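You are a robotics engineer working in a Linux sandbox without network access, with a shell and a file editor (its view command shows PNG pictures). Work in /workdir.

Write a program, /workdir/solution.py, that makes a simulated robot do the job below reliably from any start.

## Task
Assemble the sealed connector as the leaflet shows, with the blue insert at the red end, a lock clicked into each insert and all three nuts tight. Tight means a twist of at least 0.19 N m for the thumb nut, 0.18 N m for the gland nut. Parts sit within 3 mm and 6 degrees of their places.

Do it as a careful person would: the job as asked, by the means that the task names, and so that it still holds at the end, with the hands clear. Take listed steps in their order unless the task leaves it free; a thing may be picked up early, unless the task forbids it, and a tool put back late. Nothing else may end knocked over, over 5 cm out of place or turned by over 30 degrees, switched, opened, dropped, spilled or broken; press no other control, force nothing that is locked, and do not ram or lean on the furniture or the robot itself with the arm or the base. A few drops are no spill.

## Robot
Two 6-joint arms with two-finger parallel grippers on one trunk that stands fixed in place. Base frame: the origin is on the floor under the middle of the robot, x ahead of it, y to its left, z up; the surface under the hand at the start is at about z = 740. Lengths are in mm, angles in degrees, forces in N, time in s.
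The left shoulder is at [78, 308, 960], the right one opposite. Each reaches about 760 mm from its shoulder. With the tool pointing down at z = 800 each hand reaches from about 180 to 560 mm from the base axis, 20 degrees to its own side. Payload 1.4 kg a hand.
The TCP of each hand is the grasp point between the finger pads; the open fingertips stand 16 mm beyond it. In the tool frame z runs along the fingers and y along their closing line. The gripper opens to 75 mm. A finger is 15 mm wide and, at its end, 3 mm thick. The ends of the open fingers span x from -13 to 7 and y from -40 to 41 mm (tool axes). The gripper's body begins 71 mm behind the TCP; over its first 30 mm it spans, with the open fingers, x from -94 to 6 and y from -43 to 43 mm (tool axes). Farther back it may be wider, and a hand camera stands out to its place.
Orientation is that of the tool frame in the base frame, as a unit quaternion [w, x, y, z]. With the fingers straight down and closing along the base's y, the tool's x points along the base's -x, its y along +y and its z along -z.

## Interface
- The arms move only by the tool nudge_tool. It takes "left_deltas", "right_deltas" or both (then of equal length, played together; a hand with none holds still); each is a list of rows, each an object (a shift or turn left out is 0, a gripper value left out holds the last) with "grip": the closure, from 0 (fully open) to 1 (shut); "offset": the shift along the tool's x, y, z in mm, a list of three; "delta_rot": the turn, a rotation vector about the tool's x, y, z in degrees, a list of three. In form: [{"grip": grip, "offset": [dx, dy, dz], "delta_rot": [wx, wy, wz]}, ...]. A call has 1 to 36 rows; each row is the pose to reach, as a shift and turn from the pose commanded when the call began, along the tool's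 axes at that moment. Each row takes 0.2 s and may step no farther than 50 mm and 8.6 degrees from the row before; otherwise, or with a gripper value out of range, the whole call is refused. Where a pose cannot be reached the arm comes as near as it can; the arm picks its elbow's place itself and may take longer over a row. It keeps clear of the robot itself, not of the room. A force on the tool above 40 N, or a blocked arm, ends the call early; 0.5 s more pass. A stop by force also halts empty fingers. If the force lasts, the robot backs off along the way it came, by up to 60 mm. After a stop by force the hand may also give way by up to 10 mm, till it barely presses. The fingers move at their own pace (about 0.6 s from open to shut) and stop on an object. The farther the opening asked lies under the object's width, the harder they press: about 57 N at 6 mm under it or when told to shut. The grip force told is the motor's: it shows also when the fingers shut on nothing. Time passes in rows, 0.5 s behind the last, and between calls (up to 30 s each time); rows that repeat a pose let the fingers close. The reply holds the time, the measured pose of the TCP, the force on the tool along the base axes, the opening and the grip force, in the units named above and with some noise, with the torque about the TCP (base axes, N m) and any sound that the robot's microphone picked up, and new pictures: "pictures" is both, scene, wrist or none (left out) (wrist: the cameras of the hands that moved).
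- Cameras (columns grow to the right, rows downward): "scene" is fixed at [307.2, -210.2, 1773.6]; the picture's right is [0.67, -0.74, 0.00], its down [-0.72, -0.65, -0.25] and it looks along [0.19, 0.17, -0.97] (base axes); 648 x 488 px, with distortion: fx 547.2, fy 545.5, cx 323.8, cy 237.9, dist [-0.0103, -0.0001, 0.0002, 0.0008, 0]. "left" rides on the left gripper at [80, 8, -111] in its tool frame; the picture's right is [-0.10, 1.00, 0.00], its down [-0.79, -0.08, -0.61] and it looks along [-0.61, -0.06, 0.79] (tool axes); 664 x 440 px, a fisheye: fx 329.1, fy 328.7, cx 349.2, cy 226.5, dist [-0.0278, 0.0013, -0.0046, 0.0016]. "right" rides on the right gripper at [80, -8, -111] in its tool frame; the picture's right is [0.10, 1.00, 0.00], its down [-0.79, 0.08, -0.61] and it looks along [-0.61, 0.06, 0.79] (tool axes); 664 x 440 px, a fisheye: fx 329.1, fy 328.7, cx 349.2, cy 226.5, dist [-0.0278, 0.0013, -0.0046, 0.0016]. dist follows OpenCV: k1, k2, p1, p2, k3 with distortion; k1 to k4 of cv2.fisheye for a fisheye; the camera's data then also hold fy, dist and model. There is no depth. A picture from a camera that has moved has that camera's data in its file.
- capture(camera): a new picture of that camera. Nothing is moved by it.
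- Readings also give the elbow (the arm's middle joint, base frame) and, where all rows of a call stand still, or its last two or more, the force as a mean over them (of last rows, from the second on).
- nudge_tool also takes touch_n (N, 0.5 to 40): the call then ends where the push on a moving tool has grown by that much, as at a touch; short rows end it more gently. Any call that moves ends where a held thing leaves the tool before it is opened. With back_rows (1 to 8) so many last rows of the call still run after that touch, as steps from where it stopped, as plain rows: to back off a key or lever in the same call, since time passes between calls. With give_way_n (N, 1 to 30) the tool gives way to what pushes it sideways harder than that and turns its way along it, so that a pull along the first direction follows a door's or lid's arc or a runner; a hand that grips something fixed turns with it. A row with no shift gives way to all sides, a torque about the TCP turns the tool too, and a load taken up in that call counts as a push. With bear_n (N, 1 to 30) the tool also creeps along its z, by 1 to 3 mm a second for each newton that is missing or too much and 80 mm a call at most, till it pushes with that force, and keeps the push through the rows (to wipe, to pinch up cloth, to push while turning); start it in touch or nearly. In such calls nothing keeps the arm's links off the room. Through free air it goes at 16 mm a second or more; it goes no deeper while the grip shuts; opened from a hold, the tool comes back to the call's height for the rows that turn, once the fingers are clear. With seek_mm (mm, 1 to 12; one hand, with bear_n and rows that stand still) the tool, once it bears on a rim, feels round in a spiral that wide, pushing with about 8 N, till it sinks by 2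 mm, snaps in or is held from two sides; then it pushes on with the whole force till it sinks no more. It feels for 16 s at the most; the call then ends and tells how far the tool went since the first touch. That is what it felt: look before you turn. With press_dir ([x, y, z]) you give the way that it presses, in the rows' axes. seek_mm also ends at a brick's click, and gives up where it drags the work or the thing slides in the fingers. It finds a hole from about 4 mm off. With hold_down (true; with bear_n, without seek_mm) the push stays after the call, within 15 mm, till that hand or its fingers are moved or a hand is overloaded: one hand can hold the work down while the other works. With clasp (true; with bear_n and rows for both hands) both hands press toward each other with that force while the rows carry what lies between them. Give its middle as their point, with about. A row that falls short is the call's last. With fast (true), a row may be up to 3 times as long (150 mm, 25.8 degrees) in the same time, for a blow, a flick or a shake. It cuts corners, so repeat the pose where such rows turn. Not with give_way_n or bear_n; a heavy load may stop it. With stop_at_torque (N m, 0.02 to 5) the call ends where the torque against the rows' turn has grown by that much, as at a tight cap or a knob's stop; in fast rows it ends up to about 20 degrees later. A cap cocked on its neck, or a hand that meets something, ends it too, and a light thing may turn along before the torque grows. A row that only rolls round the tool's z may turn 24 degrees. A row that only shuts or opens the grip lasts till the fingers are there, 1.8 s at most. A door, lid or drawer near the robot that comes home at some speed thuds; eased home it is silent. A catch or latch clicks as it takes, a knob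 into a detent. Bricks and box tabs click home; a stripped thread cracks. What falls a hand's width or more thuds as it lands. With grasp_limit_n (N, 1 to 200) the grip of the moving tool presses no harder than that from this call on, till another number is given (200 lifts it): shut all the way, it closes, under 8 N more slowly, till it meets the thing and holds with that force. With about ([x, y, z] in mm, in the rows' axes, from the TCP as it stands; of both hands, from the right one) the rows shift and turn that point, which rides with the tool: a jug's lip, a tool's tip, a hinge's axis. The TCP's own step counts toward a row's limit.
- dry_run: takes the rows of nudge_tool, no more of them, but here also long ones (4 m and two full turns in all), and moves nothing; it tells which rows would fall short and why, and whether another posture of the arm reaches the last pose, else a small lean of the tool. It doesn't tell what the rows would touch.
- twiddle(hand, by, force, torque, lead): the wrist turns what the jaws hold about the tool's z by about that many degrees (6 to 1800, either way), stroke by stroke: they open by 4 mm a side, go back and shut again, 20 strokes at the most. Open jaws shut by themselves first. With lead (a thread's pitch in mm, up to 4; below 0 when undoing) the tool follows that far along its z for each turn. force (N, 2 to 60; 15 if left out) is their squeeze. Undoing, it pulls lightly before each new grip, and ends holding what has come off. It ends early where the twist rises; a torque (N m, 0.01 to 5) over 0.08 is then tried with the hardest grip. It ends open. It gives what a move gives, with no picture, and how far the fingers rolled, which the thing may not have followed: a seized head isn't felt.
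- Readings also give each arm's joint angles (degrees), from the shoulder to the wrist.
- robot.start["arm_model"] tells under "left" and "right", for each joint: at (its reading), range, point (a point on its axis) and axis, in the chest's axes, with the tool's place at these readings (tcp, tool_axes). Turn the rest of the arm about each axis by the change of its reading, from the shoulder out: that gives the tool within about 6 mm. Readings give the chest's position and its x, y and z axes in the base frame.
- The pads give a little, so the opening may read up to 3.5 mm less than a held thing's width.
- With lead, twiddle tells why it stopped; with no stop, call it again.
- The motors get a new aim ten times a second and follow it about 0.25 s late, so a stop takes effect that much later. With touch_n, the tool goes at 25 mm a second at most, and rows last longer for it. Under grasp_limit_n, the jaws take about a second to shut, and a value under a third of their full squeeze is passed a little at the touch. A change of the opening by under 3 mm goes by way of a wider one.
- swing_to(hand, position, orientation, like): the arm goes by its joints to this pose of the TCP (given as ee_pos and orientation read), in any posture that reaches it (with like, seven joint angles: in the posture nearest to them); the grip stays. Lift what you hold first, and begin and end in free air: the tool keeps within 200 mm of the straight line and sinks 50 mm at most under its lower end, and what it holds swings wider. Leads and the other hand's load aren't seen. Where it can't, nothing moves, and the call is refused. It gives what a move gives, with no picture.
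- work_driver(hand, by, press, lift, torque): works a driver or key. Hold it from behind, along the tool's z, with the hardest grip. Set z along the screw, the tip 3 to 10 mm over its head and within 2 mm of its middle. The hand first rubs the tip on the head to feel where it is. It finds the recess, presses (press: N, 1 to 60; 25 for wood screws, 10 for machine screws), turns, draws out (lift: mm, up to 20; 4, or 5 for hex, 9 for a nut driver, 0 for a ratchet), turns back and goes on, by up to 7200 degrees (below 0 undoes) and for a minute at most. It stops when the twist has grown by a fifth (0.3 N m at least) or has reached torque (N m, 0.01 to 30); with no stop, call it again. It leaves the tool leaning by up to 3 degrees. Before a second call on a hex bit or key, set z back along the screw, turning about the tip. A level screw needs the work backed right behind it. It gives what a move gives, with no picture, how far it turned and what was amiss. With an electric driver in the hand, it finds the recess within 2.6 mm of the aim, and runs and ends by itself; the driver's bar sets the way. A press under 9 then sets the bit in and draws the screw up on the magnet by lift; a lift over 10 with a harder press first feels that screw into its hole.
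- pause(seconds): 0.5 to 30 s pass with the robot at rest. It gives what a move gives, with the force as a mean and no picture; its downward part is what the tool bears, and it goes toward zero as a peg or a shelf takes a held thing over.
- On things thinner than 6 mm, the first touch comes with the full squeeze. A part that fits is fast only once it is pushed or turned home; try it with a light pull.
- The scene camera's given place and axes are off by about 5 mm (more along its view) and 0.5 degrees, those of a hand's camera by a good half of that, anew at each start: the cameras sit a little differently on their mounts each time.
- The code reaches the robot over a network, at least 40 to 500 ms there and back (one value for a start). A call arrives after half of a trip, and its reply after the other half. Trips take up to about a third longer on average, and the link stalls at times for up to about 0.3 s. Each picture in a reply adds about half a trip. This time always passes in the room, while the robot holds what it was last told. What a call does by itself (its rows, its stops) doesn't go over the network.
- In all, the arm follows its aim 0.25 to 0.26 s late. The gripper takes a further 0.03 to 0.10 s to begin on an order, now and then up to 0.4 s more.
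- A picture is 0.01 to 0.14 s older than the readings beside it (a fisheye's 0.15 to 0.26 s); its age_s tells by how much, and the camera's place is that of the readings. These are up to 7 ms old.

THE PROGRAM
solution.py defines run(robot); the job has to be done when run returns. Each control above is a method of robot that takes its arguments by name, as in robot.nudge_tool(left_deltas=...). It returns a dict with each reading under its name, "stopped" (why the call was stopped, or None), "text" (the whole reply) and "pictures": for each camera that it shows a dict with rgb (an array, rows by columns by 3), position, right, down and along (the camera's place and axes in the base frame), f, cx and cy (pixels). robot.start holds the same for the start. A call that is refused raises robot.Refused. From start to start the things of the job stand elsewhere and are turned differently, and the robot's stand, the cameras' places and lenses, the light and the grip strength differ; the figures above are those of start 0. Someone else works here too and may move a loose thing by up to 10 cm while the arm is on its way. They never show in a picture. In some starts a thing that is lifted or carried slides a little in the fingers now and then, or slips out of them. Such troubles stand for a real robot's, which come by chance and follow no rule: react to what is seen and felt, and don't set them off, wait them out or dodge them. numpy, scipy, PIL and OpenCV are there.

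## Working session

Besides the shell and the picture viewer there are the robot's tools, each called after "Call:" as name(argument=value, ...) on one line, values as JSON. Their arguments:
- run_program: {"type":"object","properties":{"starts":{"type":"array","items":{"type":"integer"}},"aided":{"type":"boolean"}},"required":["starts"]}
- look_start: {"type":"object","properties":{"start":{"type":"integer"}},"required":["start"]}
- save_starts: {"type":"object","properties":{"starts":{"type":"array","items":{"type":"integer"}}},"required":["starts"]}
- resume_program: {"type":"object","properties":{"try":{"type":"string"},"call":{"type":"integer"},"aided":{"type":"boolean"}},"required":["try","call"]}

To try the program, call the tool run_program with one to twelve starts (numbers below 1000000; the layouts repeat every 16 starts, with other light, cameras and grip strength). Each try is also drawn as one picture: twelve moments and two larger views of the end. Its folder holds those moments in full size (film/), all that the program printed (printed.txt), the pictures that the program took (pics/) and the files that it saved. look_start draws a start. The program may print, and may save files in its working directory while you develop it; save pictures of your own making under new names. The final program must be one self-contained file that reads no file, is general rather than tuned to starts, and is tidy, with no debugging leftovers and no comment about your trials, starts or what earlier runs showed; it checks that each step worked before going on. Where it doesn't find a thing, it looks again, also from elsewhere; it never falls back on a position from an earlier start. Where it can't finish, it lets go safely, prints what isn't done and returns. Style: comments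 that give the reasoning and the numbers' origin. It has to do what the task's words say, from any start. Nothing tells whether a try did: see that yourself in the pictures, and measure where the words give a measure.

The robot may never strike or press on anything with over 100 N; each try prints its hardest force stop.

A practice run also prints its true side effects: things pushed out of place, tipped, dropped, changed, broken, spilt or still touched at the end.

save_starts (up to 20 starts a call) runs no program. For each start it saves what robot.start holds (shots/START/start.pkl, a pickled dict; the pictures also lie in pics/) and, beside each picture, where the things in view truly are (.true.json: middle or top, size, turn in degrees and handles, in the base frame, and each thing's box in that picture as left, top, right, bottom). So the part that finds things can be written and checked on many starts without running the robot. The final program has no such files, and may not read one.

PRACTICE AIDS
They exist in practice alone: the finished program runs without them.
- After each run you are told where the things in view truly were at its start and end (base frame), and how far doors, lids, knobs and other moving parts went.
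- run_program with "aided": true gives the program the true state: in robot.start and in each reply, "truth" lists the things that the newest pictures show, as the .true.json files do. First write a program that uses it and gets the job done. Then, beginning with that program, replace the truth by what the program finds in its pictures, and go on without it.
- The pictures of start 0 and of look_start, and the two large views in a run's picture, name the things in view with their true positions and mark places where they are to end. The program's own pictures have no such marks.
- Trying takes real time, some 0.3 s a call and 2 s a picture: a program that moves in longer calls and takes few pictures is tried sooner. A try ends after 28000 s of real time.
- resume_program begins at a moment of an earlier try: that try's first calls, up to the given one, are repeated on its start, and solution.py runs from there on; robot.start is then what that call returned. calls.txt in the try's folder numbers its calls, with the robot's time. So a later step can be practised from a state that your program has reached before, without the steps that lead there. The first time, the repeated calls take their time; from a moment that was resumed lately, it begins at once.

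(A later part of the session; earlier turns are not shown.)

```bash
cd /workdir; cat src/c_model.py src/d_parts.py
```

```text
# ---------------------------------------------------------------- shapes

class Shape:
    """A rigid thing: convex solids that hide and collide, and the edges that a camera sees of it.

    solids: (planes, corners); points and tangents: samples along the edges;
    rounds: (pose, radius, height) of cylinders, whose outline depends on the view.
    """

    def __init__(self, solids=(), points=np.zeros((0, 3)), tangents=np.zeros((0, 3)), rounds=()):
        self.solids, self.points, self.tangents = list(solids), points, tangents
        self.rounds = list(rounds)

    def __add__(self, other):
        return Shape(self.solids + other.solids, np.vstack([self.points, other.points]),
                     np.vstack([self.tangents, other.tangents]), self.rounds + other.rounds)

    def at(self, T):
        solids = [(planes @ inv(T), apply(T, corners)) for planes, corners in self.solids]
        return Shape(solids, apply(T, self.points), self.tangents @ T[:3, :3].T,
                     [(T @ C, radius, height) for C, radius, height in self.rounds])

    def body(self):
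        return Shape(self.solids)

    @property
    def corners(self):
        return np.vstack([corners for _, corners in self.solids])

    def hides(self, points, eye, margin=-0.12):
        """Which points cannot be seen from eye. A negative margin keeps the shape's own edges."""
        hidden = np.zeros(len(points), bool)
        for planes, _ in self.solids:
            near = points @ planes[:, :3].T + (planes[:, 3] - margin)
            far = planes[:, :3] @ eye + (planes[:, 3] - margin)
            cross = near / (near - far + 1e-12)
            enter = np.where(near > 0, np.where(far > 0, 2.0, cross), 0.0).max(1)
            leave = np.where((near <= 0) & (far > 0), cross, 1.0).min(1)
            hidden |= enter < leave
        return hidden

    def edges(self, eye):
        """Points and tangents of the edges that show from eye."""
        points, tangents = [self.points], [self.tangents]
        for C, radius, height in self.rounds:
            x, y, _ = apply(inv(C), eye)
            if math.hypot(x, y) > radius:
                half = math.acos(radius / math.hypot(x, y))
                for angle in math.atan2(y, x) + np.array([-half, half]):
                    foot = radius * np.array([math.cos(angle), math.sin(angle), 0.0])
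                    side = path([foot, foot + [0, 0, height]]).at(C)
                    points.append(side.points)
                    tangents.append(side.tangents)
        points, tangents = np.vstack(points), np.vstack(tangents)
        seen = ~self.hides(points, eye)
        return points[seen], tangents[seen]

    def distance(self, points):
        """How far each point lies outside (a lower bound); negative inside."""
        far = np.full(len(points), np.inf)
        for planes, _ in self.solids:
            far = np.minimum(far, (points @ planes[:, :3].T + planes[:, 3]).max(1))
        return far

    def skin(self, spacing):
        """Points all over the solids' faces."""
        points = []
        for _, corners in self.solids:
            for a, b, c in corners[ConvexHull(corners).simplices]:
                count = math.ceil(max(norm(b - a), norm(c - a), norm(c - b)) / spacing)
                points += [a + ((b - a) * i + (c - a) * j) / count
                           for i in range(count + 1) for j in range(count + 1 - i)]
        points = np.reshape(points, (-1, 3))
        return points[np.unique((points / (0.6 * spacing)).round(), axis=0, return_index=True)[1]]


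def path(corners, closed=False, spacing=1.6):
    """Edges from corner to corner. Long ones are sampled more thinly, so that no edge rules."""
    corners = np.array(corners, float)
    points, tangents = [], []
    for a, b in zip(corners, np.roll(corners, -1, 0) if closed else corners[1:]):
        length = norm(b - a)
        count = max(1, round(min(length / spacing, 12 + length / (4 * spacing))))
        points.append(a + (np.arange(count)[:, None] + 0.5) / count * (b - a))
        tangents.append(np.tile((b - a) / length, (count, 1)))
    return Shape((), np.vstack(points), np.vstack(tangents))


def oblong(x, y, z):
    return [(-x, -y, z), (x, -y, z), (x, y, z), (-x, y, z)]


def hole(x, y, z):
    return path(oblong(x, y, z), closed=True)


def ring(radius, z):
    angles = np.linspace(0, math.tau, max(12, round(3.5 * radius)), endpoint=False)
    c, s = np.cos(angles), np.sin(angles)
    return Shape((), np.c_[radius * c, radius * s, 0 * c + z], np.c_[-s, c, 0 * c])


def solid(corners):
    corners = np.array(corners, float)
    return Shape([(np.unique(ConvexHull(corners).equations.round(6), axis=0), corners)])


def block(x, y, low, high, foot=True):
    """A box of half widths x and y between two heights."""
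    bottom, top = oblong(x, y, low), oblong(x, y, high)
    shape = solid(bottom + top) + path(top, closed=True)
    for a, b in zip(bottom, top):
        shape += path([a, b])
    return shape + path(bottom, closed=True) if foot else shape


def drum(radius, low, high, rims=True):
    angles = np.linspace(0, math.tau, 16, endpoint=False)
    shape = solid([(radius * math.cos(a), radius * math.sin(a), z) for a in angles for z in (low, high)])
    shape += Shape(rounds=[(shift(0, 0, low), radius, height := high - low)])
    return shape + ring(radius, low) + ring(radius, low + height) if rims else shape


def row_of(shape, places):
    return sum((shape.at(shift(x, 0, 0)) for x in places), Shape())


# The hand in its tool frame, from the task's figures and from the fingers' outline in pictures.
FULL_OPENING = 75.0
PAD = np.array([1.0, 0.0, 10.0])   # middle of the fingers' ends, 6 mm from the tip and from either side


def fingers(opening):
    """Each finger is a triangular plate that thickens from 2.5 mm at its tip to 24 mm at its root."""
    return sum((shape.at(shift(0, side * opening / 2, 0)) for side, shape in FINGER.items()), Shape())


FINGER = {side: solid([(x, side * y, z) for z, back, thick in ((16, -5, 2.5), (-8, -29, 7.5))
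                       for x in (7, back) for y in (0, thick)])
          + solid([(x, side * y, z) for z, back, thick in ((-8, -29, 7.5), (-46, -68, 24), (-71, -90, 24))
                   for x in (7, back) for y in (0, thick)]) for side in (-1, 1)}
PALM = solid([(x, y, z) for x in (-94, 7) for y in (-43, 43) for z in (-58, -101)])
CAMERA = solid([(x, y, z) for x in (7, 94) for y in (-22, 22) for z in (-97, -130)])
HAND_BULK = np.vstack([(PALM + CAMERA).skin(30), fingers(FULL_OPENING).corners])


# What the camera sees of the fully open fingers: outer edge, back edge, inner edge of the tip, tip.
FINGER_OUTLINE = sum((path([(x, side * y, z) for x, y, z in edge], spacing=spacing) for side in (-1, 1)
                      for edge, spacing in (([(6.5, 41.4, 14), (6.5, 45.1, -7)], 1.6),
                                            ([(6.5, 46.9, -13), (6.5, 58.15, -40)], 1.6),
                                            ([(-9.5, 37.8, 12), (-45.5, 40.55, -24)], 1.6),
                                            ([(-3.5, 37.75, 16), (4.5, 37.7, 16)], 1.6),
                                            ([(7.1, 38.1, 16), (7.1, 39.5, 16)], 0.3))), Shape())


class Kind:
    """A kind of part. Its frame has the origin in the middle of its underside and z up.

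    tint: log of red and of blue over green, as against the table, or GREY.
    holds: (yaw of the closing line from the y axis, width, place of the pads).
    floor: how low the fingers may reach on it, so that they clear what it is fitted to.
    turns: the turns about z that leave it the same.
    tumbles: the turns from upright that it can rest in; usual: how many rests need no fall.
    perch: how high it may stand on a holder.
    """

    def __init__(self, name, shape, tint, holds, floor, turns=(0, 180), tumbles=(), usual=1, perch=0):
        self.name, self.shape, self.tint, self.holds = name, shape, tint, holds
        self.floor, self.turns, self.usual, self.perch = floor, turns, usual, perch
        self.size, self.middle = np.ptp(shape.corners, axis=0), shape.corners.mean(0)
        self.middle[2] = self.size[2] / 2
        self.tread = Shape(shape.solids).skin(max(6, self.size.max() / 12))
        self.rests = [np.eye(4)]
        for T in (turn(*angles) for angles in tumbles):
            corners = apply(T, shape.corners)
            self.rests.append(shift(*-apply(T, self.middle)[:2], -corners[:, 2].min()) @ T)


# The parts' measures come from fitting these shapes to close pictures of them.
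POCKETS = (-36.0, -12.0, 12.0, 36.0)   # along the shell's x, from the red end
STUDS = (-64.0, 64.0)
DECK, COLLAR, STUD_TOP = 16.0, 26.0, 80.5   # heights on the shell
ROUND = range(0, 360, 15)
FLAT_SIDE, NARROW_SIDE, HEAD = TUMBLES = (0, 90, 0), (90, 0, 0), (0, 180, 0)
RED, GREY, BARE, MIXED = (1.02, -0.02), "grey or white", "bare table", "anything but table"

SHELL = Kind("shell",
             block(88, 28, 0, 2, foot=False) + block(76, 27, 2, DECK, foot=False)
             + row_of(path([(0, -27, 2), (0, 27, 2)]), (-76, 76))
             + block(49, 18.45, DECK, COLLAR) + row_of(hole(9.68, 15.18, COLLAR), POCKETS)
             + row_of(drum(2.85, DECK + 2, STUD_TOP, rims=False) + ring(2.85, STUD_TOP), STUDS),
             GREY, [(0, 56, (x, 0, 10)) for x in (0, -20, 20)] + [(90, 4.6, (0, 0, 22))], 4.5, turns=(0,))
INSERTS = [Kind(colour + " insert", block(9.42, 14.89, 2.6, 36.1) + hole(2.7, 10, 36.1)
                + solid(oblong(7.5, 13, 0) + oblong(9.3, 14.8, 2.6)), tint,
                [(0, 30, (0, 0, 30)), (90, 19, (0, 0, 30))], 25, tumbles=TUMBLES)
           for colour, tint in (("blue", (-0.53, 0.62)), ("white", GREY),   # the leaflet's order
                                ("green", (-0.69, -0.47)), ("yellow", (0.11, -1.19)))]
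LOCK = Kind("lock", block(3.77, 11.76, 10.5, 20) + block(2.42, 10, 2.4, 11, foot=False)
            + drum(2.4, -10, 10, rims=False).at(shift(0, 0, 2.4) @ turn(90, 0, 0)), RED,
            [(0, 24, (0, 0, 16)), (90, 8, (0, 0, 16))], 11.5, tumbles=TUMBLES, usual=2, perch=7)
GASKET = Kind("gasket",
              row_of(solid(oblong(12.55, 25.95, 0) + oblong(12.55, 25.95, 4.55)), (-62.35, 62.35))
              + sum((solid(oblong(74.9, 3.32, 0) + oblong(74.9, 3.32, 4.55)).at(shift(0, y, 0))
                     for y in (-22.63, 22.63)), Shape())
              + sum((hole(74.9, 25.95, z) + hole(49.8, 19.3, z) for z in (0, 4.55)), Shape())
              + row_of(hole(3.7, 3.7, 4.55), STUDS), (0.55, -0.52),
              [(0, 52, (x, 0, 0)) for x in (0, -20, 20)], 0.7, perch=12)
HOOD = Kind("hood", block(74.8, 25.85, 0, 45.3) + row_of(hole(3.5, 3.5, 45.3), STUDS)
            + drum(11, 45.3, 56.5) + ring(7.4, 56.5), GREY,
            [(0, 52, (0, 0, 30))] + [(yaw, 22, (0, 0, 54)) for yaw in (45, 90, 135)], 15,
            tumbles=[NARROW_SIDE])
THUMB_NUT = Kind("thumb nut", drum(7, 0, 4, rims=False) + drum(12.95, 4, 13.9) + ring(2.95, 13.9), GREY,
                 [(yaw, 26, (0, 0, 7)) for yaw in ROUND[:12]], 2.5, ROUND, [HEAD, FLAT_SIDE])
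GLAND_NUT = Kind("gland nut", drum(17, 0, 12.3) + drum(15.45, 12.3, 17.8) + ring(5.65, 17.8), GREY,
                 [(yaw, 34, (0, 0, 7)) for yaw in ROUND[:12]], 2.5, ROUND, [HEAD, FLAT_SIDE])

# The job in the leaflet's order: each kind with its seat on the shell. All seats are measured.
PLUGS = ([(kind, shift(x, 0, 6)) for kind, x in zip(INSERTS, POCKETS)]
         + [(LOCK, shift(x, 0, 31.5)) for x in POCKETS])
COVERS = [(GASKET, shift(0, 0, DECK)), (HOOD, shift(0, 0, DECK + GASKET.size[2]))]
NUTS = [(THUMB_NUT, shift(x, 0, 67)) for x in STUDS] + [(GLAND_NUT, shift(0, 0, 67))]
STEPS = PLUGS + COVERS + NUTS
```

```bash
cd /workdir; cat src/e_view.py src/f_calib.py
```

```text
# ---------------------------------------------------------------- seeing

def camera_frame(data):
    u, _, v = np.linalg.svd(np.array([data["right"], data["down"], data["along"]], float).T)
    return frame(u @ v, data["position"])


def lookup(image, uv):
    uv = np.ascontiguousarray(uv, np.float32)
    flat = uv.reshape(-1, uv.shape[-2], 2) if uv.ndim > 2 else uv[None]
    values = cv2.remap(image, flat, None, cv2.INTER_LINEAR, borderMode=cv2.BORDER_REPLICATE)
    return values.reshape(uv.shape[:-1] + image.shape[2:])


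def disc(radius):
    return cv2.getStructuringElement(cv2.MORPH_ELLIPSE, (2 * radius + 1,) * 2)


def fleeting(method):
    """A property that is large but quickly made anew, and so is kept for the last few pictures only."""
    return property(functools.lru_cache(4)(method))


class View:
    """A picture of a hand's fisheye camera, with the place that it was taken from."""

    def __init__(self, data, arm):
        self.data, self.arm, self.reading = data, arm, arm.reading
        self.opening, self.load = arm.opening, Shape()
        self.focal = np.array([data["f"], data["fy"]])
        self.centre = np.array([data["cx"], data["cy"]])
        self.lens = np.r_[1.0, data["dist"]][::-1]
        self.size = np.array(data["rgb"].shape[1::-1])
        self.play = np.zeros(6)   # what the arm's error model leaves unexplained in this one view
        self.place()

    def place(self):
        self.hand = self.arm.true_pose(self.reading) @ twist(self.play)
        self.camera = self.hand @ self.arm.mount
        self.eye = self.camera[:3, 3]
        self.gripper = (fingers(self.opening) + PALM + self.load).at(self.hand)

    def project(self, points):
        local = (points - self.eye) @ self.camera[:3, :3]
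        r = np.hypot(local[..., 0], local[..., 1]) + 1e-9
        angle = np.minimum(np.arctan2(r, local[..., 2]), 1.5)
        bent = angle * np.polyval(self.lens, angle * angle)
        return local[..., :2] * (bent / r)[..., None] * self.focal + self.centre

    def rays(self, uv):
        m = (np.asarray(uv, float) - self.centre) / self.focal
        bent = np.hypot(m[..., 0], m[..., 1]) + 1e-9
        angle = bent
        for _ in range(4):
            angle = bent / np.polyval(self.lens, angle * angle)
        local = np.concatenate([m * (np.sin(angle) / bent)[..., None], np.cos(angle)[..., None]], -1)
        return local @ self.camera[:3, :3].T

    def on_plane(self, uv, z):
        rays = self.rays(uv)
        return self.eye + rays * ((z - self.eye[2]) / np.minimum(rays[..., 2:], -0.05))

    def framed(self, uv, border=3):
        """Inside the picture and inside the lens's circle, which is about 345 px in radius."""
        inside = (uv > border).all(-1) & (uv < self.size - 1 - border).all(-1)
        return inside & (np.linalg.norm(uv - self.centre, axis=-1) < 335)

    def shows(self, points, others=Shape(), margin=1.0):
        seen = self.framed(self.project(points)) & ~self.gripper.hides(points, self.eye, margin)
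        return seen & ~others.hides(points, self.eye, 0.5)

    def cover(self, shape, margin=0):
        """The pixels that a shape fills. The lens bends edges, so points along them are drawn too."""
        mask = np.zeros(self.size[::-1], np.uint8)
        for _, corners in shape.solids:
            points = [corners + share * (corners[:, None] - corners) for share in (0.25, 0.5)]
            uv = self.project(np.reshape(points, (-1, 3)))
            cv2.fillConvexPoly(mask, cv2.convexHull((uv * 16).astype(np.int32)), 1, shift=4)
        return cv2.dilate(mask, disc(margin)) > 0

    def blind(self):
        return self.cover(self.gripper, 4) | ~self.framed(self.pixels)

    @property
    def pixels(self):
        return np.dstack(np.meshgrid(*map(np.arange, self.size)))

    @fleeting
    def image(self):
        return cv2.GaussianBlur(self.data["rgb"].astype(np.float32), (0, 0), 0.7)

    @fleeting
    def light(self):
        """Log of each colour's brightness, as against the lit table."""
        return np.log((cv2.GaussianBlur(self.image, (0, 0), 0.9) + 8) / (self.arm.table_colour + 8))

    def lit(self):
        return self.light[..., 1] > SHADE

    def tints(self):
        """Log of red and of blue over green, as against the table near by: free of cast and shade.

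        Each pass takes in more of the table, whose tint drifts smoothly, but crosses no step in tint.
        """
        tints = (self.light[..., ::2] - self.light[..., 1:2]).astype(np.float32)
        plain = self.lit & (np.abs(tints.sum(2)) < 0.15) & ~self.blind
        for limit in (0.05, 0.05, 0.04, 0.04, 0.03):
            table = np.float32(plain & (np.abs(cv2.blur(tints, (5, 5)) @ [-1, 1]) < limit))[..., None]
            share = cv2.blur(table, (121, 121))[..., None]
            tints -= cv2.blur(tints * table, (121, 121)) / (share + 0.02)
        return tints

    def coloured(self, tint):
        """How much each pixel looks like a thing of that tint, from 0 to 1."""
        blue, plain = self.tints @ [-1, 1], np.abs(self.tints.sum(2)) < 0.3
        if tint is GREY:   # grey and white are bluer than the table by 0.05 to 0.3, blue is by 1.1
            return np.float32(np.clip(blue / 0.04 - 0.6, 0, 1) * (plain & (blue < 0.6)))
        if tint is BARE:   # shade next to red or brown things is warmer by up to 0.2
            return np.float32(plain & (blue > -0.2) & (blue < 0.045) & self.lit)
        if tint is MIXED:
            return 1 - self.coloured(BARE)
        along = self.tints @ tint / norm(tint)
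        across = np.abs(self.tints @ (tint[1], -tint[0])) / norm(tint)
        return ((along > 0.55 * norm(tint)) & (across < 0.33 * along)).astype(np.float32)

    def normals(self, points, tangents):
        uv = self.project(points)
        along = self.project(points + 0.1 * tangents) - uv
        along /= np.linalg.norm(along, axis=-1, keepdims=True) + 1e-12
        return uv, along[..., ::-1] * [1, -1]

    def find_edges(self, uv, normals, window):
        """For each point, how far along its normal the likeliest edge lies (px), and its contrast."""
        steps = np.arange(-window - 1, window + 1.01, 0.5)
        along = normals[:, ::-1] * [1, -1]
        strip = sum(lookup(self.image, (uv + side * along)[:, None] + steps[:, None] * normals[:, None])
                    for side in (-1.3, 0.0, 1.3)) / 3
        slope = np.linalg.norm(strip[:, 2:] - strip[:, :-2], axis=2)
        contrast = slope / np.sqrt(strip[:, 1:-1].mean(2) + 10)   # grain grows with the root of the light
        steps = steps[2:-2]
        peak = (slope[:, 1:-1] >= slope[:, :-2]) & (slope[:, 1:-1] > slope[:, 2:])
        merit = peak * np.minimum(contrast[:, 1:-1], 1.5) * np.exp(-0.5 * (steps / (0.6 * window)) ** 2)
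        best, rows = merit.argmax(1), np.arange(len(uv))
        a, b, c = (slope[rows, best + i] for i in range(3))
        offset = steps[best] + np.clip(0.25 * (a - c) / np.minimum(a - 2 * b + c, -1e-6), -0.5, 0.5)
        return offset, contrast[rows, best + 1] * peak[rows, best]

    @fleeting
    def crests(self):
        """The picture's edges, thinned and made alike in strength, as vectors at twice their angle.

        Doubling the angle drops the sign of the contrast, which depends on what lies behind a part.
        """
        gx, gy = (cv2.Sobel(self.image, -1, *order) / 8 for order in ((1, 0), (0, 1)))
        field = np.dstack([(gx * gx - gy * gy).sum(2), 2 * (gx * gy).sum(2)])
        size, angle = cv2.cartToPolar(field[..., 0], field[..., 1])
        pixels, normal = self.pixels, np.dstack([np.cos(angle / 2), np.sin(angle / 2)])
        crest = (size >= lookup(size, pixels + normal)) & (size >= lookup(size, pixels - normal))
        trust = np.clip(np.sqrt(size / (self.image.mean(2) + 10)) / FAINT - 0.8, 0, 1) * crest
        return 3 * cv2.GaussianBlur(field * (trust / (size + 1e-6))[..., None], (0, 0), 1.2)

    def votes(self, shape, pose, moves, others=Shape()):
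        """About what share of a shape's edges lies on the picture's, for each shift of its pose."""
        points, tangents = shape.edges(apply(inv(pose), self.eye))
        points, tangents = apply(pose, points), tangents @ pose[:3, :3].T
        seen = np.flatnonzero(self.shows(points, others))
        seen = seen[::1 + len(seen) // 150]
        if len(seen) < 8:
            return np.zeros(len(moves))
        c, s = self.normals(points[seen], tangents[seen])[1].T
        found = lookup(self.crests, self.project(points[seen] + moves[:, None]))
        return (found[..., 0] * (c * c - s * s) + found[..., 1] * 2 * c * s).mean(1)


FAINT = 0.25   # the least contrast that stands out of the grain
SHADE = -1.0   # log of the brightness of the table's deepest shade


class Fit:
    """The pose at which a shape's edges lie on those of one or more pictures.

    spread: how far the pose may lie from prior (mm and degrees, along and about axes).
    score: the share of the visible edges that was found; seen: how many points were visible.
    """

    def __init__(self, views, shape, pose, spread, prior=None, axes=np.eye(3), others=Shape(),
                 windows=(5, 3.5, 2.5, 2, 1.5), margin=1.0):
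        prior = pose if prior is None else prior
        stiff = np.diag(1 / np.array(spread, float) ** 2)
        pivot = shape.corners.mean(0) if shape.solids else shape.points.mean(0)
        for window in windows:
            centre = apply(pose, pivot)
            rows, misses, strength = [np.zeros((0, 6))], [np.zeros(0)], [np.zeros(0)]
            for view in views:
                points, tangents = shape.edges(apply(inv(pose), view.eye))
                points, tangents = apply(pose, points), tangents @ pose[:3, :3].T
                seen = view.shows(points, others, margin) if margin else view.framed(view.project(points))
                if not seen.any():
                    continue
                points = points[seen]
                uv, normals = view.normals(points, tangents[seen])
                slope = np.stack([((view.project(points + 0.05 * axis) - uv) * normals).sum(1) / 0.05
                                  for axis in axes.T], 1)
                rows.append(np.c_[slope, np.radians(np.cross((points - centre) @ axes, slope))])
                miss, contrast = view.find_edges(uv, normals, window)
                misses.append(miss)
                strength.append(contrast)
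            J, miss, contrast = np.vstack(rows), np.concatenate(misses), np.concatenate(strength)
            back = np.r_[(apply(prior, pivot) - centre) @ axes,
                         rotvec(prior[:3, :3] @ pose[:3, :3].T) @ axes]
            # Neighbouring samples err together, so each counts as if it were good to 1 px only.
            trust = np.clip(contrast / FAINT - 0.8, 0, 1)
            step = np.zeros(6)
            for _ in range(5):
                weight = trust / (1 + ((miss - J @ step) / (0.3 * window)) ** 2)
                self.information = J.T @ (J * weight[:, None])
                step = np.linalg.solve(self.information + stiff, J.T @ (weight * miss) + stiff @ back)
            pose = shift(*centre + axes @ step[:3]) @ frame(rot(axes @ step[3:])) @ shift(*-centre) @ pose
        self.pose, self.pivot, self.seen = pose, pivot, len(miss)
        self.pull = J.T @ (weight * (miss - J @ step))
        self.score = float((trust * (np.abs(miss - J @ step) < 0.8)).sum()) / max(self.seen, 12)
        self.doubt = np.sqrt(np.linalg.inv(self.information + stiff).diagonal())


def lattice(reach, step, axes=np.eye(3)):
    """Shifts on a grid, as far as reach along each of the axes."""
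    ticks = [np.arange(-(limit // step), limit // step + 1) * step for limit in reach]
    return np.array(list(itertools.product(*ticks))) @ axes.T


def likeliest(view, shape, poses, moves, others=Shape(), count=4):
    """The few best of all the poses under all the shifts, no two of them alike."""
    votes = np.array([view.votes(shape, pose, moves, others) for pose in poses])
    corners, chosen = shape.corners, []
    for index in np.argsort(-votes, axis=None)[:40 * count]:
        pose = shift(*moves[index % len(moves)]) @ poses[index // len(moves)]
        uv = view.project(apply(pose, corners))
        if all(np.linalg.norm(uv - other, axis=1).mean() > 3.5 for _, other in chosen):
            chosen.append((pose, uv))
            if len(chosen) == count:
                break
    return [pose for pose, _ in chosen]


def locate(view, shape, prior, spread, axes=np.eye(3), others=Shape()):
    """Like Fit, but searching first: a fit alone can settle on the far side of a thin wall.

    The search leaves range and tilt to the fit, so a poor result is searched from once more.
    """
    spread, pose, best = np.array(spread, float), prior, None
    for _ in range(3):
        centre = apply(pose, shape.corners.mean(0))
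        step = norm(centre - view.eye) / 150   # about 2 px
        notch = math.degrees(3 * step / np.ptp(shape.corners, axis=0).max())
        wide = spread[3:] == spread[3:].max()
        poses = [shift(*centre) @ turn(*angles) @ shift(*-centre) @ pose
                 for angles in lattice(2 * spread[3:] * wide, notch, axes)]
        sight = np.abs((centre - view.eye) @ axes)   # a shift along the line of sight hardly shows
        moves = lattice(2.5 * spread[:3] * (sight < sight.max()), step, axes)
        fit = max((Fit([view], shape, guess, spread, prior, axes, others)
                   for guess in likeliest(view, shape, poses, moves, others)), key=lambda fit: fit.score)
        if best and fit.score < best.score + 0.03:
            return max(best, fit, key=lambda fit: fit.score)
        best, pose = fit, fit.pose
        if not 0.33 < fit.score < 0.78:
            break
    return best


# ---------------------------------------------------------------- calibration
# How large each of an arm's errors tends to be: the wrist joints carry the task's "2 to 6 degrees".
ERROR_SPREAD = np.array([0.7, 0.8, 0.8, 3.5, 1.5, 2.5] + [12.0] * 3 + [1.5] * 3 + [0.2] * 3)
PLAY_SPREAD = np.array([0.7] * 3 + [0.15] * 3)
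FLAT = np.array([300, 300, 0.2, 0.1, 0.1, 90])   # a thing on the table can only slide and turn


def find_mount(arm, views):
    """The camera sits up to 7 mm off its given place; the outline of the open fingers shows where."""
    for view in views:
        view.camera, view.eye = arm.mount, arm.mount[:3, 3]
    spread, home = [4, 4, 4, 0.3, 0.3, 0.3], np.eye(4)
    trials = [Fit(views[:2], FINGER_OUTLINE, shift(x, 0, z), spread, home, windows=(9, 6, 4, 2), margin=0)
              for x, z in ((0, 0), (5, -5), (-5, 5), (4, 4), (-4, -4))]
    best = max(trials, key=lambda fit: fit.score).pose
    fit = Fit(views, FINGER_OUTLINE, best, spread, home, windows=(3, 2, 1.5), margin=0)
    arm.mount = inv(fit.pose) @ arm.mount
    for view in views:
        view.place()
    return fit.score


class Sighting:
    """What one picture says about a part, in the camera's frame so that it outlasts a calibration."""

    def __init__(self, view, part, fit):
        axes = np.kron(np.eye(2), view.camera[:3, :3])
        self.view, self.part, self.pivot = view, part, fit.pivot
        self.pose = inv(view.camera) @ fit.pose
        self.information, self.pull = axes.T @ fit.information @ axes, axes.T @ fit.pull

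    def miss(self):
        pose = inv(self.view.camera) @ self.part.pose
        return np.r_[apply(pose, self.pivot) - apply(self.pose, self.pivot),
                     rotvec(pose[:3, :3] @ self.pose[:3, :3].T)]


def leverage(view):
    """How the hand shifts (at the base's origin) and turns with each error of the arm and the play."""
    arm, errors, columns = view.arm, view.arm.errors, []
    q = arm.inverse(view.reading)[0]
    for change in np.eye(21) * 1e-3:
        arm.correct(errors + change[:15])
        columns.append(untwist(arm.place_of(q) @ twist(view.play + change[15:]) @ inv(view.hand)) * 1e3)
    arm.correct(errors)
    return np.array(columns).T


def calibrate(arms, sightings, rounds=5):
    """Bundle adjustment of the arms' errors, each view's play and the poses of parts on the table."""
    views = list(dict.fromkeys(s.view for s in sightings))
    pivots = {s.part: s.pivot for s in sightings}
    unknown = {**dict.fromkeys(arms, ERROR_SPREAD), **dict.fromkeys(views, PLAY_SPREAD),
               **dict.fromkeys(pivots, FLAT)}
    ends = np.cumsum([len(spread) for spread in unknown.values()])
    index = {key: np.arange(end - len(unknown[key]), end) for key, end in zip(unknown, ends)}
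    stiff = 1 / np.concatenate(list(unknown.values())) ** 2
    for count in range(rounds):
        drift = [np.r_[0, 0, part.pose[2, 3] - TABLE, np.degrees(np.cross([0, 0, 1], part.pose[:3, 2]))]
                 for part in pivots]
        H = np.diag(stiff)
        b = -stiff * np.concatenate([arm.errors for arm in arms] + [view.play for view in views] + drift)
        levers = {view: leverage(view) for view in views}
        for s in sightings:
            lever, miss = levers[s.view], s.miss()
            swing = np.radians(np.cross(lever[3:].T, apply(s.part.pose, s.pivot))).T
            J = np.kron(np.eye(2), s.view.camera[:3, :3].T) @ np.c_[-np.r_[lever[:3] + swing, lever[3:]], np.eye(6)]
            # A false sighting loses its say; one that misses by 1 px all over counts half.
            weight = 0.5 / (1 + (count > 0) * (miss @ s.information @ miss) / 60)
            at = np.r_[index[s.view.arm], index[s.view], index[s.part]]
            H[np.ix_(at, at)] += weight * J.T @ s.information @ J
            b[at] += weight * J.T @ (s.pull - s.information @ miss)
        step = np.linalg.solve(H, b)
        for arm in arms:
            arm.correct(arm.errors + step[index[arm]])
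        for view in views:
            view.play = view.play + step[index[view]]
            view.place()
        for part, pivot in pivots.items():
            centre = apply(part.pose, pivot)
            part.pose = shift(*centre) @ twist(step[index[part]]) @ shift(*-centre) @ part.pose
```

```bash
cd /workdir; cat src/g_find.py src/h_plan.py
```

```text
# ---------------------------------------------------------------- finding
# The table within the arms' reach, as a grid of cells.
CORNER, CELL, CELLS = np.array([130.0, -560.0]), 2.0, (330, 560)
GROUND = np.dstack([*(np.indices(CELLS) * CELL + CORNER[:, None, None]), np.full(CELLS, TABLE)])
# Merits: other things stay under the first, a part taken the wrong way up mostly under the
# second in a close picture, and always under the third.
SURE, CLEAR, CERTAIN = 0.55, 0.72, 0.85


class Part:
    def __init__(self, kind, pose):
        self.kind, self.pose, self.doubted = kind, pose, False

    @property
    def shape(self):
        return self.kind.shape.at(self.pose)

    @property
    def lowest(self):
        return apply(self.pose, self.kind.shape.corners)[:, 2].min()

    @property
    def middle(self):
        return apply(self.pose, self.kind.middle)


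def together(parts):
    return sum((part.shape.body() for part in parts), Shape())


def room(blocked):
    """For each cell, the distance to the nearest blocked one."""
    return cv2.distanceTransform((~blocked).astype(np.uint8), cv2.DIST_L2, 5) * CELL


def table_colour(views):
    """Most of what lies between the two arms is bare table; the brighter half of it is the lit part."""
    points = GROUND[85:235:5, 180:380:5].reshape(-1, 3)
    colours = np.vstack([lookup(view.image, view.project(points))[view.shows(points)] for view in views])
    return np.median(colours[colours[:, 1] >= np.median(colours[:, 1])], 0)


def stain(views, tint, height, others):
    """For each cell, the share of the pictures that show that tint at that height over it."""
    total, weight = np.zeros(CELLS), np.full(CELLS, 1e-9)
    for view in views:
        image = np.where(view.blind | view.cover(others, 2), np.nan, view.coloured(tint))
        values = lookup(image.astype(np.float32), view.project(GROUND + [0, 0, height]))
        near = np.isfinite(values) / np.square(GROUND - view.eye).sum(2)
        total, weight = total + near * np.nan_to_num(values), weight + near
    return (total / weight).astype(np.float32)


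def table_top(views):
    """The cells of the table, which stands square to the robot.

    Only near by are its edges set off against the floor; the wall farther out has its colour.
    """
    def span(shares):   # the stretch that holds most above a share of one third
        total = np.r_[0, np.cumsum(shares - 1 / 3)]
        end = np.argmax(total - np.minimum.accumulate(total))
        return slice(np.argmin(total[:end + 1]), end)

    bare, top = stain(views, BARE, 0, Shape())[:185] > 0.7, np.zeros(CELLS, bool)
    top[span(bare[:, 180:330].mean(1)).start:, span(bare[70:].mean(0))] = True
    return room(~top) > 8   # nothing would stay on the very edge


def patches(plan, top, shape, count):
    """The poses on the table at which a shape's footprint best matches the patches of a plan."""
    reach = math.ceil(np.abs(shape.corners[:, :2]).max() * 1.2 / CELL) + 5
    best, yaws = np.zeros(CELLS, np.float32), np.zeros(CELLS)
    for yaw in range(0, 180, 5 if reach > 30 else 30):
        tread = np.zeros((2 * reach + 1,) * 2, np.uint8)
        for _, corners in shape.at(turn(0, 0, yaw)).solids:
            outline = ((corners[:, 1::-1] / CELL + reach) * 16).astype(np.int32)
            cv2.fillConvexPoly(tread, cv2.convexHull(outline), 1, shift=4)
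        border = cv2.dilate(tread, disc(4)) - tread
        match = top * cv2.filter2D(plan, -1, tread / tread.sum() - 0.8 * border / border.sum())
        best, yaws = np.maximum(best, match), np.where(match > best, yaw, yaws)
    poses = []
    while len(poses) < count and best.max() > 0.15:
        i, j = np.unravel_index(best.argmax(), CELLS)
        poses.append(on_table(*GROUND[i, j, :2], yaws[i, j]))
        cv2.circle(best, (int(j), int(i)), 2 * reach // 3, 0, -1)
    return poses


def overlap(view, kind, pose, others):
    """How well a part at that pose fills the patch of its colour there, from 0 to 1."""
    shape, seen = kind.shape.at(pose), ~(view.blind | view.cover(others, 2))
    inside, colour = view.cover(shape), view.coloured(kind.tint)
    border = view.cover(shape, 6) & ~view.cover(shape, 2)
    return (colour[inside & seen].sum() / max((inside & seen).sum(), 1)
            - colour[border & seen].sum() / max((border & seen).sum(), 1))


def examine(view, kind, guess, others, doubt=3.0, turned=False):
    """The best fit of a part near guess, and its merit. turned: the guess at its heading is poor."""
    large, lies = kind.size.max() > 60, quarters(guess) == 1
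    tilt = 6 if kind.perch and large else doubt / 4   # the gasket may lie aslant on its holder
    yaw = 0.1 if kind.turns == ROUND and not lies else 45 if turned and not large else 3 + 2 * turned
    slide = doubt * (1 + 1.5 * (large and turned))
    spread = [slide, slide, doubt + kind.perch / 2 * turned, tilt, tilt, yaw]
    middle = shift(*apply(guess, kind.middle))
    fits = [locate(view, kind.shape, middle @ turn(0, 0, flip) @ inv(middle) @ guess, spread, others=others)
            for flip in ((0, 180) if turned and (lies or kind.tint is MIXED) else (0,))]
    trust = 1 if kind is THUMB_NUT and not turned else 0.4   # from near by, its steel mirrors the hand
    return max(((fit.score * min(1, trust + overlap(view, kind, fit.pose, others)), fit.pose) for fit in fits),
               key=lambda pair: pair[0])


def triangulate(kind, trials):
    """One pose from several (merit, pose, view): each is good to 1.5 mm across its ray, 8 along it."""
    trials = sorted(trials, key=lambda trial: -trial[0])
    pose, weights, pull = trials[0][1], np.zeros((3, 3)), np.zeros(3)
    for merit, other, view in trials:
        middle = apply(other, kind.middle)
        ray = (middle - view.eye) / norm(middle - view.eye)
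        if merit > trials[0][0] - 0.25 and norm(middle - apply(pose, kind.middle)) < 15:
            weight = np.eye(3) / 1.5 ** 2 - np.outer(ray, ray) * (1 / 1.5 ** 2 - 1 / 8 ** 2)
            weights, pull = weights + weight, pull + weight @ middle
    return shift(*np.linalg.solve(weights, pull) - apply(pose, kind.middle)) @ pose


def clearest(views, shape, others):
    """The pictures that show most of a shape, the one that shows it largest first."""
    corners = shape.corners
    points = np.vstack([corners, (corners + corners.mean(0)) / 2])
    shares = [view.shows(points, others).mean() for view in views]
    worth = [share ** 3 / norm(view.eye - corners.mean(0)) for share, view in zip(shares, views)]
    return [views[i] for i in np.argsort(worth)[::-1] if shares[i] > 0.6]


def search(views, kind, others, top=True, count=1, doubt=3.0, fallen=False):
    """(merit, part) for each likely part of a kind, best first: patches of its colour, then their edges."""
    found = []
    for rank, rest in enumerate(kind.rests if fallen else kind.rests[:kind.usual]):
        perch = kind.perch * (lean(rest) == 0)
        rest = raised(rest, perch / 2)
        shape = kind.shape.at(rest)
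        plan = stain(views, kind.tint, 0.6 * shape.corners[:, 2].max(), others)
        for guess in patches(plan, top, shape, count + 4):
            if any(merit > CERTAIN and norm(part.middle[:2] - guess[:2, 3]) < 20 for merit, part in found):
                continue
            trials = [(*examine(view, kind, guess @ rest, others, doubt, turned=True), view)
                      for view in clearest(views, shape.at(guess), others)[:3]]
            if trials:
                part = Part(kind, triangulate(kind, trials))
                afloat = abs(part.pose[2, 3] - TABLE - rest[2, 3]) - perch / 2 - 1.3 * doubt
                merit = np.mean(sorted(trial[0] for trial in trials)[-2:]) - 0.025 * np.clip(afloat, 0, 12)
                found.append((merit - 0.04 * (rank >= kind.usual), part))
            if sum(merit > CERTAIN for merit, _ in apart(found)) >= count:
                return apart(found)
    return apart(found)


def apart(found):
    """Of finds that share a place, the best."""
    kept = []
    for merit, part in sorted(found, key=lambda pair: -pair[0]):
        if all(norm(part.middle - other.middle) > 18 for _, other in kept):
            kept.append((merit, part))
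    return kept


def carve(views, others):
    """How high unknown things stand over each cell: all space but that through which bare table shows.

    With the light glancing off it, wood can pass for table; so one picture in four has to agree.
    """
    ground, levels = GROUND[::2, ::2], np.arange(2, 60, 4)
    votes = np.zeros(levels.shape + ground.shape[:2] + (2,), int)
    for view in views:
        bare = view.coloured(BARE) > 0
        known = view.blind | view.cover(others, 7)
        marks = np.dstack([cv2.erode((bare & ~view.blind).astype(np.uint8), disc(2)), ~bare & ~known])
        for i, level in enumerate(levels):
            votes[i] += lookup(marks, view.project(ground + [0, 0, level])) > 0
    height = 4.0 * np.cumprod(votes[..., 1] > 3 * votes[..., 0], 0).sum(0)
    height = np.kron(height, np.ones((2, 2))).astype(np.float32)
    return cv2.dilate(cv2.erode(height, np.ones((3, 3))), np.ones((5, 5)))


def face_red_end(shell, views):
    """The shell's edges are the same either way round; its red end is to be the one at -x."""
    def redness(pose):
        end = apply(pose, [(-82, y, 2) for y in range(-24, 25, 4)])
        return sum(lookup(cv2.dilate(view.coloured(RED), disc(2)), view.project(end))[view.shows(end)].sum()
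                   for view in views)
    shell.pose = max(shell.pose, shell.pose @ turn(0, 0, 180), key=redness)


def glimpses(views):
    """Before calibration pictures disagree by centimetres, so each is searched for the shell alone."""
    return [(*pair, view) for view in views for pair in search([view], SHELL, Shape(), doubt=6)[:1]]


def lacking(kind, parts):
    return sum(needed is kind for needed, _ in STEPS) - sum(part.kind is kind for part in parts)


def take_stock(arms, views):
    """The shell, the loose parts and the table. The shell calibrates the arms; each part refines that."""
    found = sorted((glimpse for glimpse in glimpses(views) if glimpse[0] > SURE), key=lambda g: -g[0])
    found = [glimpse for glimpse in found if gap(glimpse[1].pose, found[0][1].pose)[0] < 70]
    if len(found) < 3:
        raise Setback("the shell was not found")
    shell = Part(SHELL, on_table(*found[0][1].pose[:2, 3], heading(found[0][1].pose)))
    sightings, parts = [], []
    for _, part, view in found:
        pose = part.pose @ turn(0, 0, 180 * (gap(part.pose, shell.pose)[1] > 90))
        sightings.append(Sighting(view, shell, Fit([view], SHELL.shape, pose, [5, 5, 5, 3, 3, 3])))
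    calibrate(arms, sightings)
    top = table_top(views)
    kinds = [HOOD] + INSERTS + [GLAND_NUT, GASKET, THUMB_NUT, LOCK]   # the plainest first
    for enough, kind in itertools.product((CLEAR, SURE), kinds):   # doubtful ones when the rest is known
        count, others = lacking(kind, parts), together([shell] + parts)
        if not count:
            continue
        new = search(views, kind, others, top, count)
        log('FOUND', kind.name, [(round(m, 2), *p.pose[:3, 3].round().tolist(), round(lean(p.pose))) for m, p in new[:count + 1]])  # DBG
        new = [part for merit, part in new[:count] if merit > enough]
        for part in new:
            for view in clearest(views, part.shape, others)[:6 * (lean(part.pose) < 4 and not kind.perch)]:
                fit = locate(view, kind.shape, part.pose, [3, 3, 3, 0.7, 0.7, 1.5], others=others)
                sightings += [Sighting(view, part, fit)] * (fit.score > 0.65)
        parts += new
        calibrate(arms, sightings, 3)
    face_red_end(shell, views)
    return shell, parts, top


# ---------------------------------------------------------------- planning
FINGER_SKIN = {side: np.vstack([shape.corners, Shape(shape.solids[:1]).skin(4),
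                                Shape(shape.solids[1:]).skin(10)]) for side, shape in FINGER.items()}
PALM_SKIN = (PALM + CAMERA).skin(12)
TIPS = FINGER[1].corners[FINGER[1].corners[:, 2] > 0]
# What meets the table first when the hand leans. The camera's size is a guess, so it gets 5 mm more.
HEELS = np.vstack([corner for corner in fingers(FULL_OPENING).corners if corner[2] < 0]
                  + [CAMERA.corners + [3.5, 0, 3.5]])
HOVER = 45.0   # from this far above a grip the camera sees the whole part past the fingers
STEEP = -0.49   # the tool leans by 60 degrees at most, or the camera would meet the table


def hand_skin(opening):
    return np.vstack([skin + [0, side * opening / 2, 0] for side, skin in FINGER_SKIN.items()] + [PALM_SKIN])


def cells(points):
    index = ((points[..., :2] - CORNER) / CELL).round().astype(int)
    return tuple(np.moveaxis(np.clip(index, 0, np.array(CELLS) - 1), -1, 0))


def heights(shape):
    height = np.zeros(CELLS, np.float32)
    for _, corners in shape.solids:
        layer = np.zeros_like(height)
        outline = ((corners[:, :2] - CORNER)[:, ::-1] * 16 / CELL).astype(np.int32)
        cv2.fillConvexPoly(layer, cv2.convexHull(outline), float(corners[:, 2].max() - TABLE), shift=4)
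        height = np.maximum(height, layer)
    return height


class Relief:
    """How high things stand over the table. Nothing overhangs, so whatever is clear of the relief
    can also be reached from straight above."""

    MARGINS, WEIGHTS = (2, 4, 8, 14), np.array([2.0, 0.4, 0.08, 0.02])

    def __init__(self, height):
        self.grown = np.stack([cv2.dilate(height, disc(int(margin / CELL))) for margin in self.MARGINS], -1)

    def depth(self, points, headroom=0.0):
        """How deep the points dip into the relief when that is widened by each of the margins."""
        top = self.grown[cells(points)]
        return np.maximum((top > 0) * (top + headroom + TABLE - points[:, 2:]), 0).max(0)

    def crowding(self, points):
        return np.minimum(self.depth(points), 12) @ self.WEIGHTS

    def hindrance(self, part, grip):
        """The crowding of a grip, and how far things reach into the camera's view of the part before it."""
        T = part.pose @ grip.pose
        top = part.middle * [1, 1, 2] - [0, 0, part.lowest]
        sight = np.linspace(top, apply(raised(T, HOVER), CAMERA.corners.mean(0) + [30, 0, 0]), 30)
        return self.crowding(apply(T, grip.skin)) + min(self.depth(sight)[0], 12)


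class Grip:
    """A way to hold a part: the tool's pose in the part's frame, and its angle to the part's axis."""

    def __init__(self, pose, width, pitch, rank):
        self.pose, self.width, self.pitch, self.rank = pose, width, pitch, rank
        self.opening = min(FULL_OPENING, width + 14)   # 7 mm a side: twice what a close look errs by
        self.skin = hand_skin(self.opening)


def grips(part):
    """The ways to take a part as it lies: from above, with the closing line about level."""
    kind, ground = part.kind, min(part.lowest, TABLE + 8) + 0.7
    floor = 0 if quarters(part.pose) else kind.floor
    holds = [(shift(*pad) @ turn(0, 0, yaw), width) for yaw, width, pad in kind.holds]
    if quarters(part.pose) == 1:   # one that lies may also be taken from end to end
        holds.append((shift(*kind.middle) @ turn(90, 0, 0), kind.size[2]))
    for rank, (pad, width) in enumerate(holds):
        for flip, angle in itertools.product((0, 180), range(-180, 180, 5)):
            G = pad @ frame(downward(flip, angle)) @ shift(*-PAD)
            T, pitch = part.pose @ G, round(180 - lean(G))
            if T[2, 2] > STEEP or abs(T[2, 1]) > 0.4:
                continue
            T = part.pose @ raised(G, max(0, floor - apply(G, TIPS)[:, 2].min()))
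            T = raised(T, max(0, ground - apply(T, TIPS)[:, 2].min()))
            G = inv(part.pose) @ T
            if clears(T) and kind.shape.distance(apply(G, PALM_SKIN)).min() > 4:
                yield Grip(G, width, pitch, rank / len(holds) * (kind.turns != ROUND))


def clears(T):
    return T[2, 2] <= STEEP and apply(T, HEELS)[:, 2].min() > TABLE + 3


def stances(kind, quarter):
    """The poses over the origin in which a part stands (0), lies (1) or is upside down (2)."""
    return [rest for rest in kind.rests if quarters(rest) == quarter]


def lands(T):
    """Whether a part that the hand at T sets down reaches the table before the hand does."""
    return clears(T) and apply(T, TIPS)[:, 2].min() > TABLE - 1


def raises(grip, kind, quarter):
    """Whether a part can be set down a quarter turn nearer to upright with that grip."""
    return any(lands(raised(rest, TABLE) @ turn(0, 0, yaw) @ grip.pose)
               for rest in stances(kind, quarter - 1) for yaw in kind.turns)


def strain(arm, T, lift):
    """What it costs an arm to come down to T from lift above it; infinite where it can't."""
    slack = arm.slack(T) if clears(T) else 0
    slack = min(slack, arm.slack(raised(T, lift))) if slack >= 4 else 0
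    return 25 / slack + ((180 - lean(T)) / 30) ** 2 if slack >= 4 else math.inf


Move = collections.namedtuple("Move", "cost arm grip goal")


def cheapest(picks, goals, surcharge):
    """The best pairing of a pick (cost, arm, grip) with one of that arm's goals (cost, pose).

    Both come cheapest first, so that most pairs need no look.
    """
    best = Move(math.inf, None, None, None)
    for cost, arm, grip in picks:
        for extra, goal in goals[arm]:
            if cost + extra >= best.cost:
                break
            total = cost + extra + strain(arm, goal @ grip.pose, 70)
            if total < best.cost:
                best = min(best, Move(total + surcharge(grip, goal), arm, grip, goal), key=lambda m: m.cost)
    return best
```

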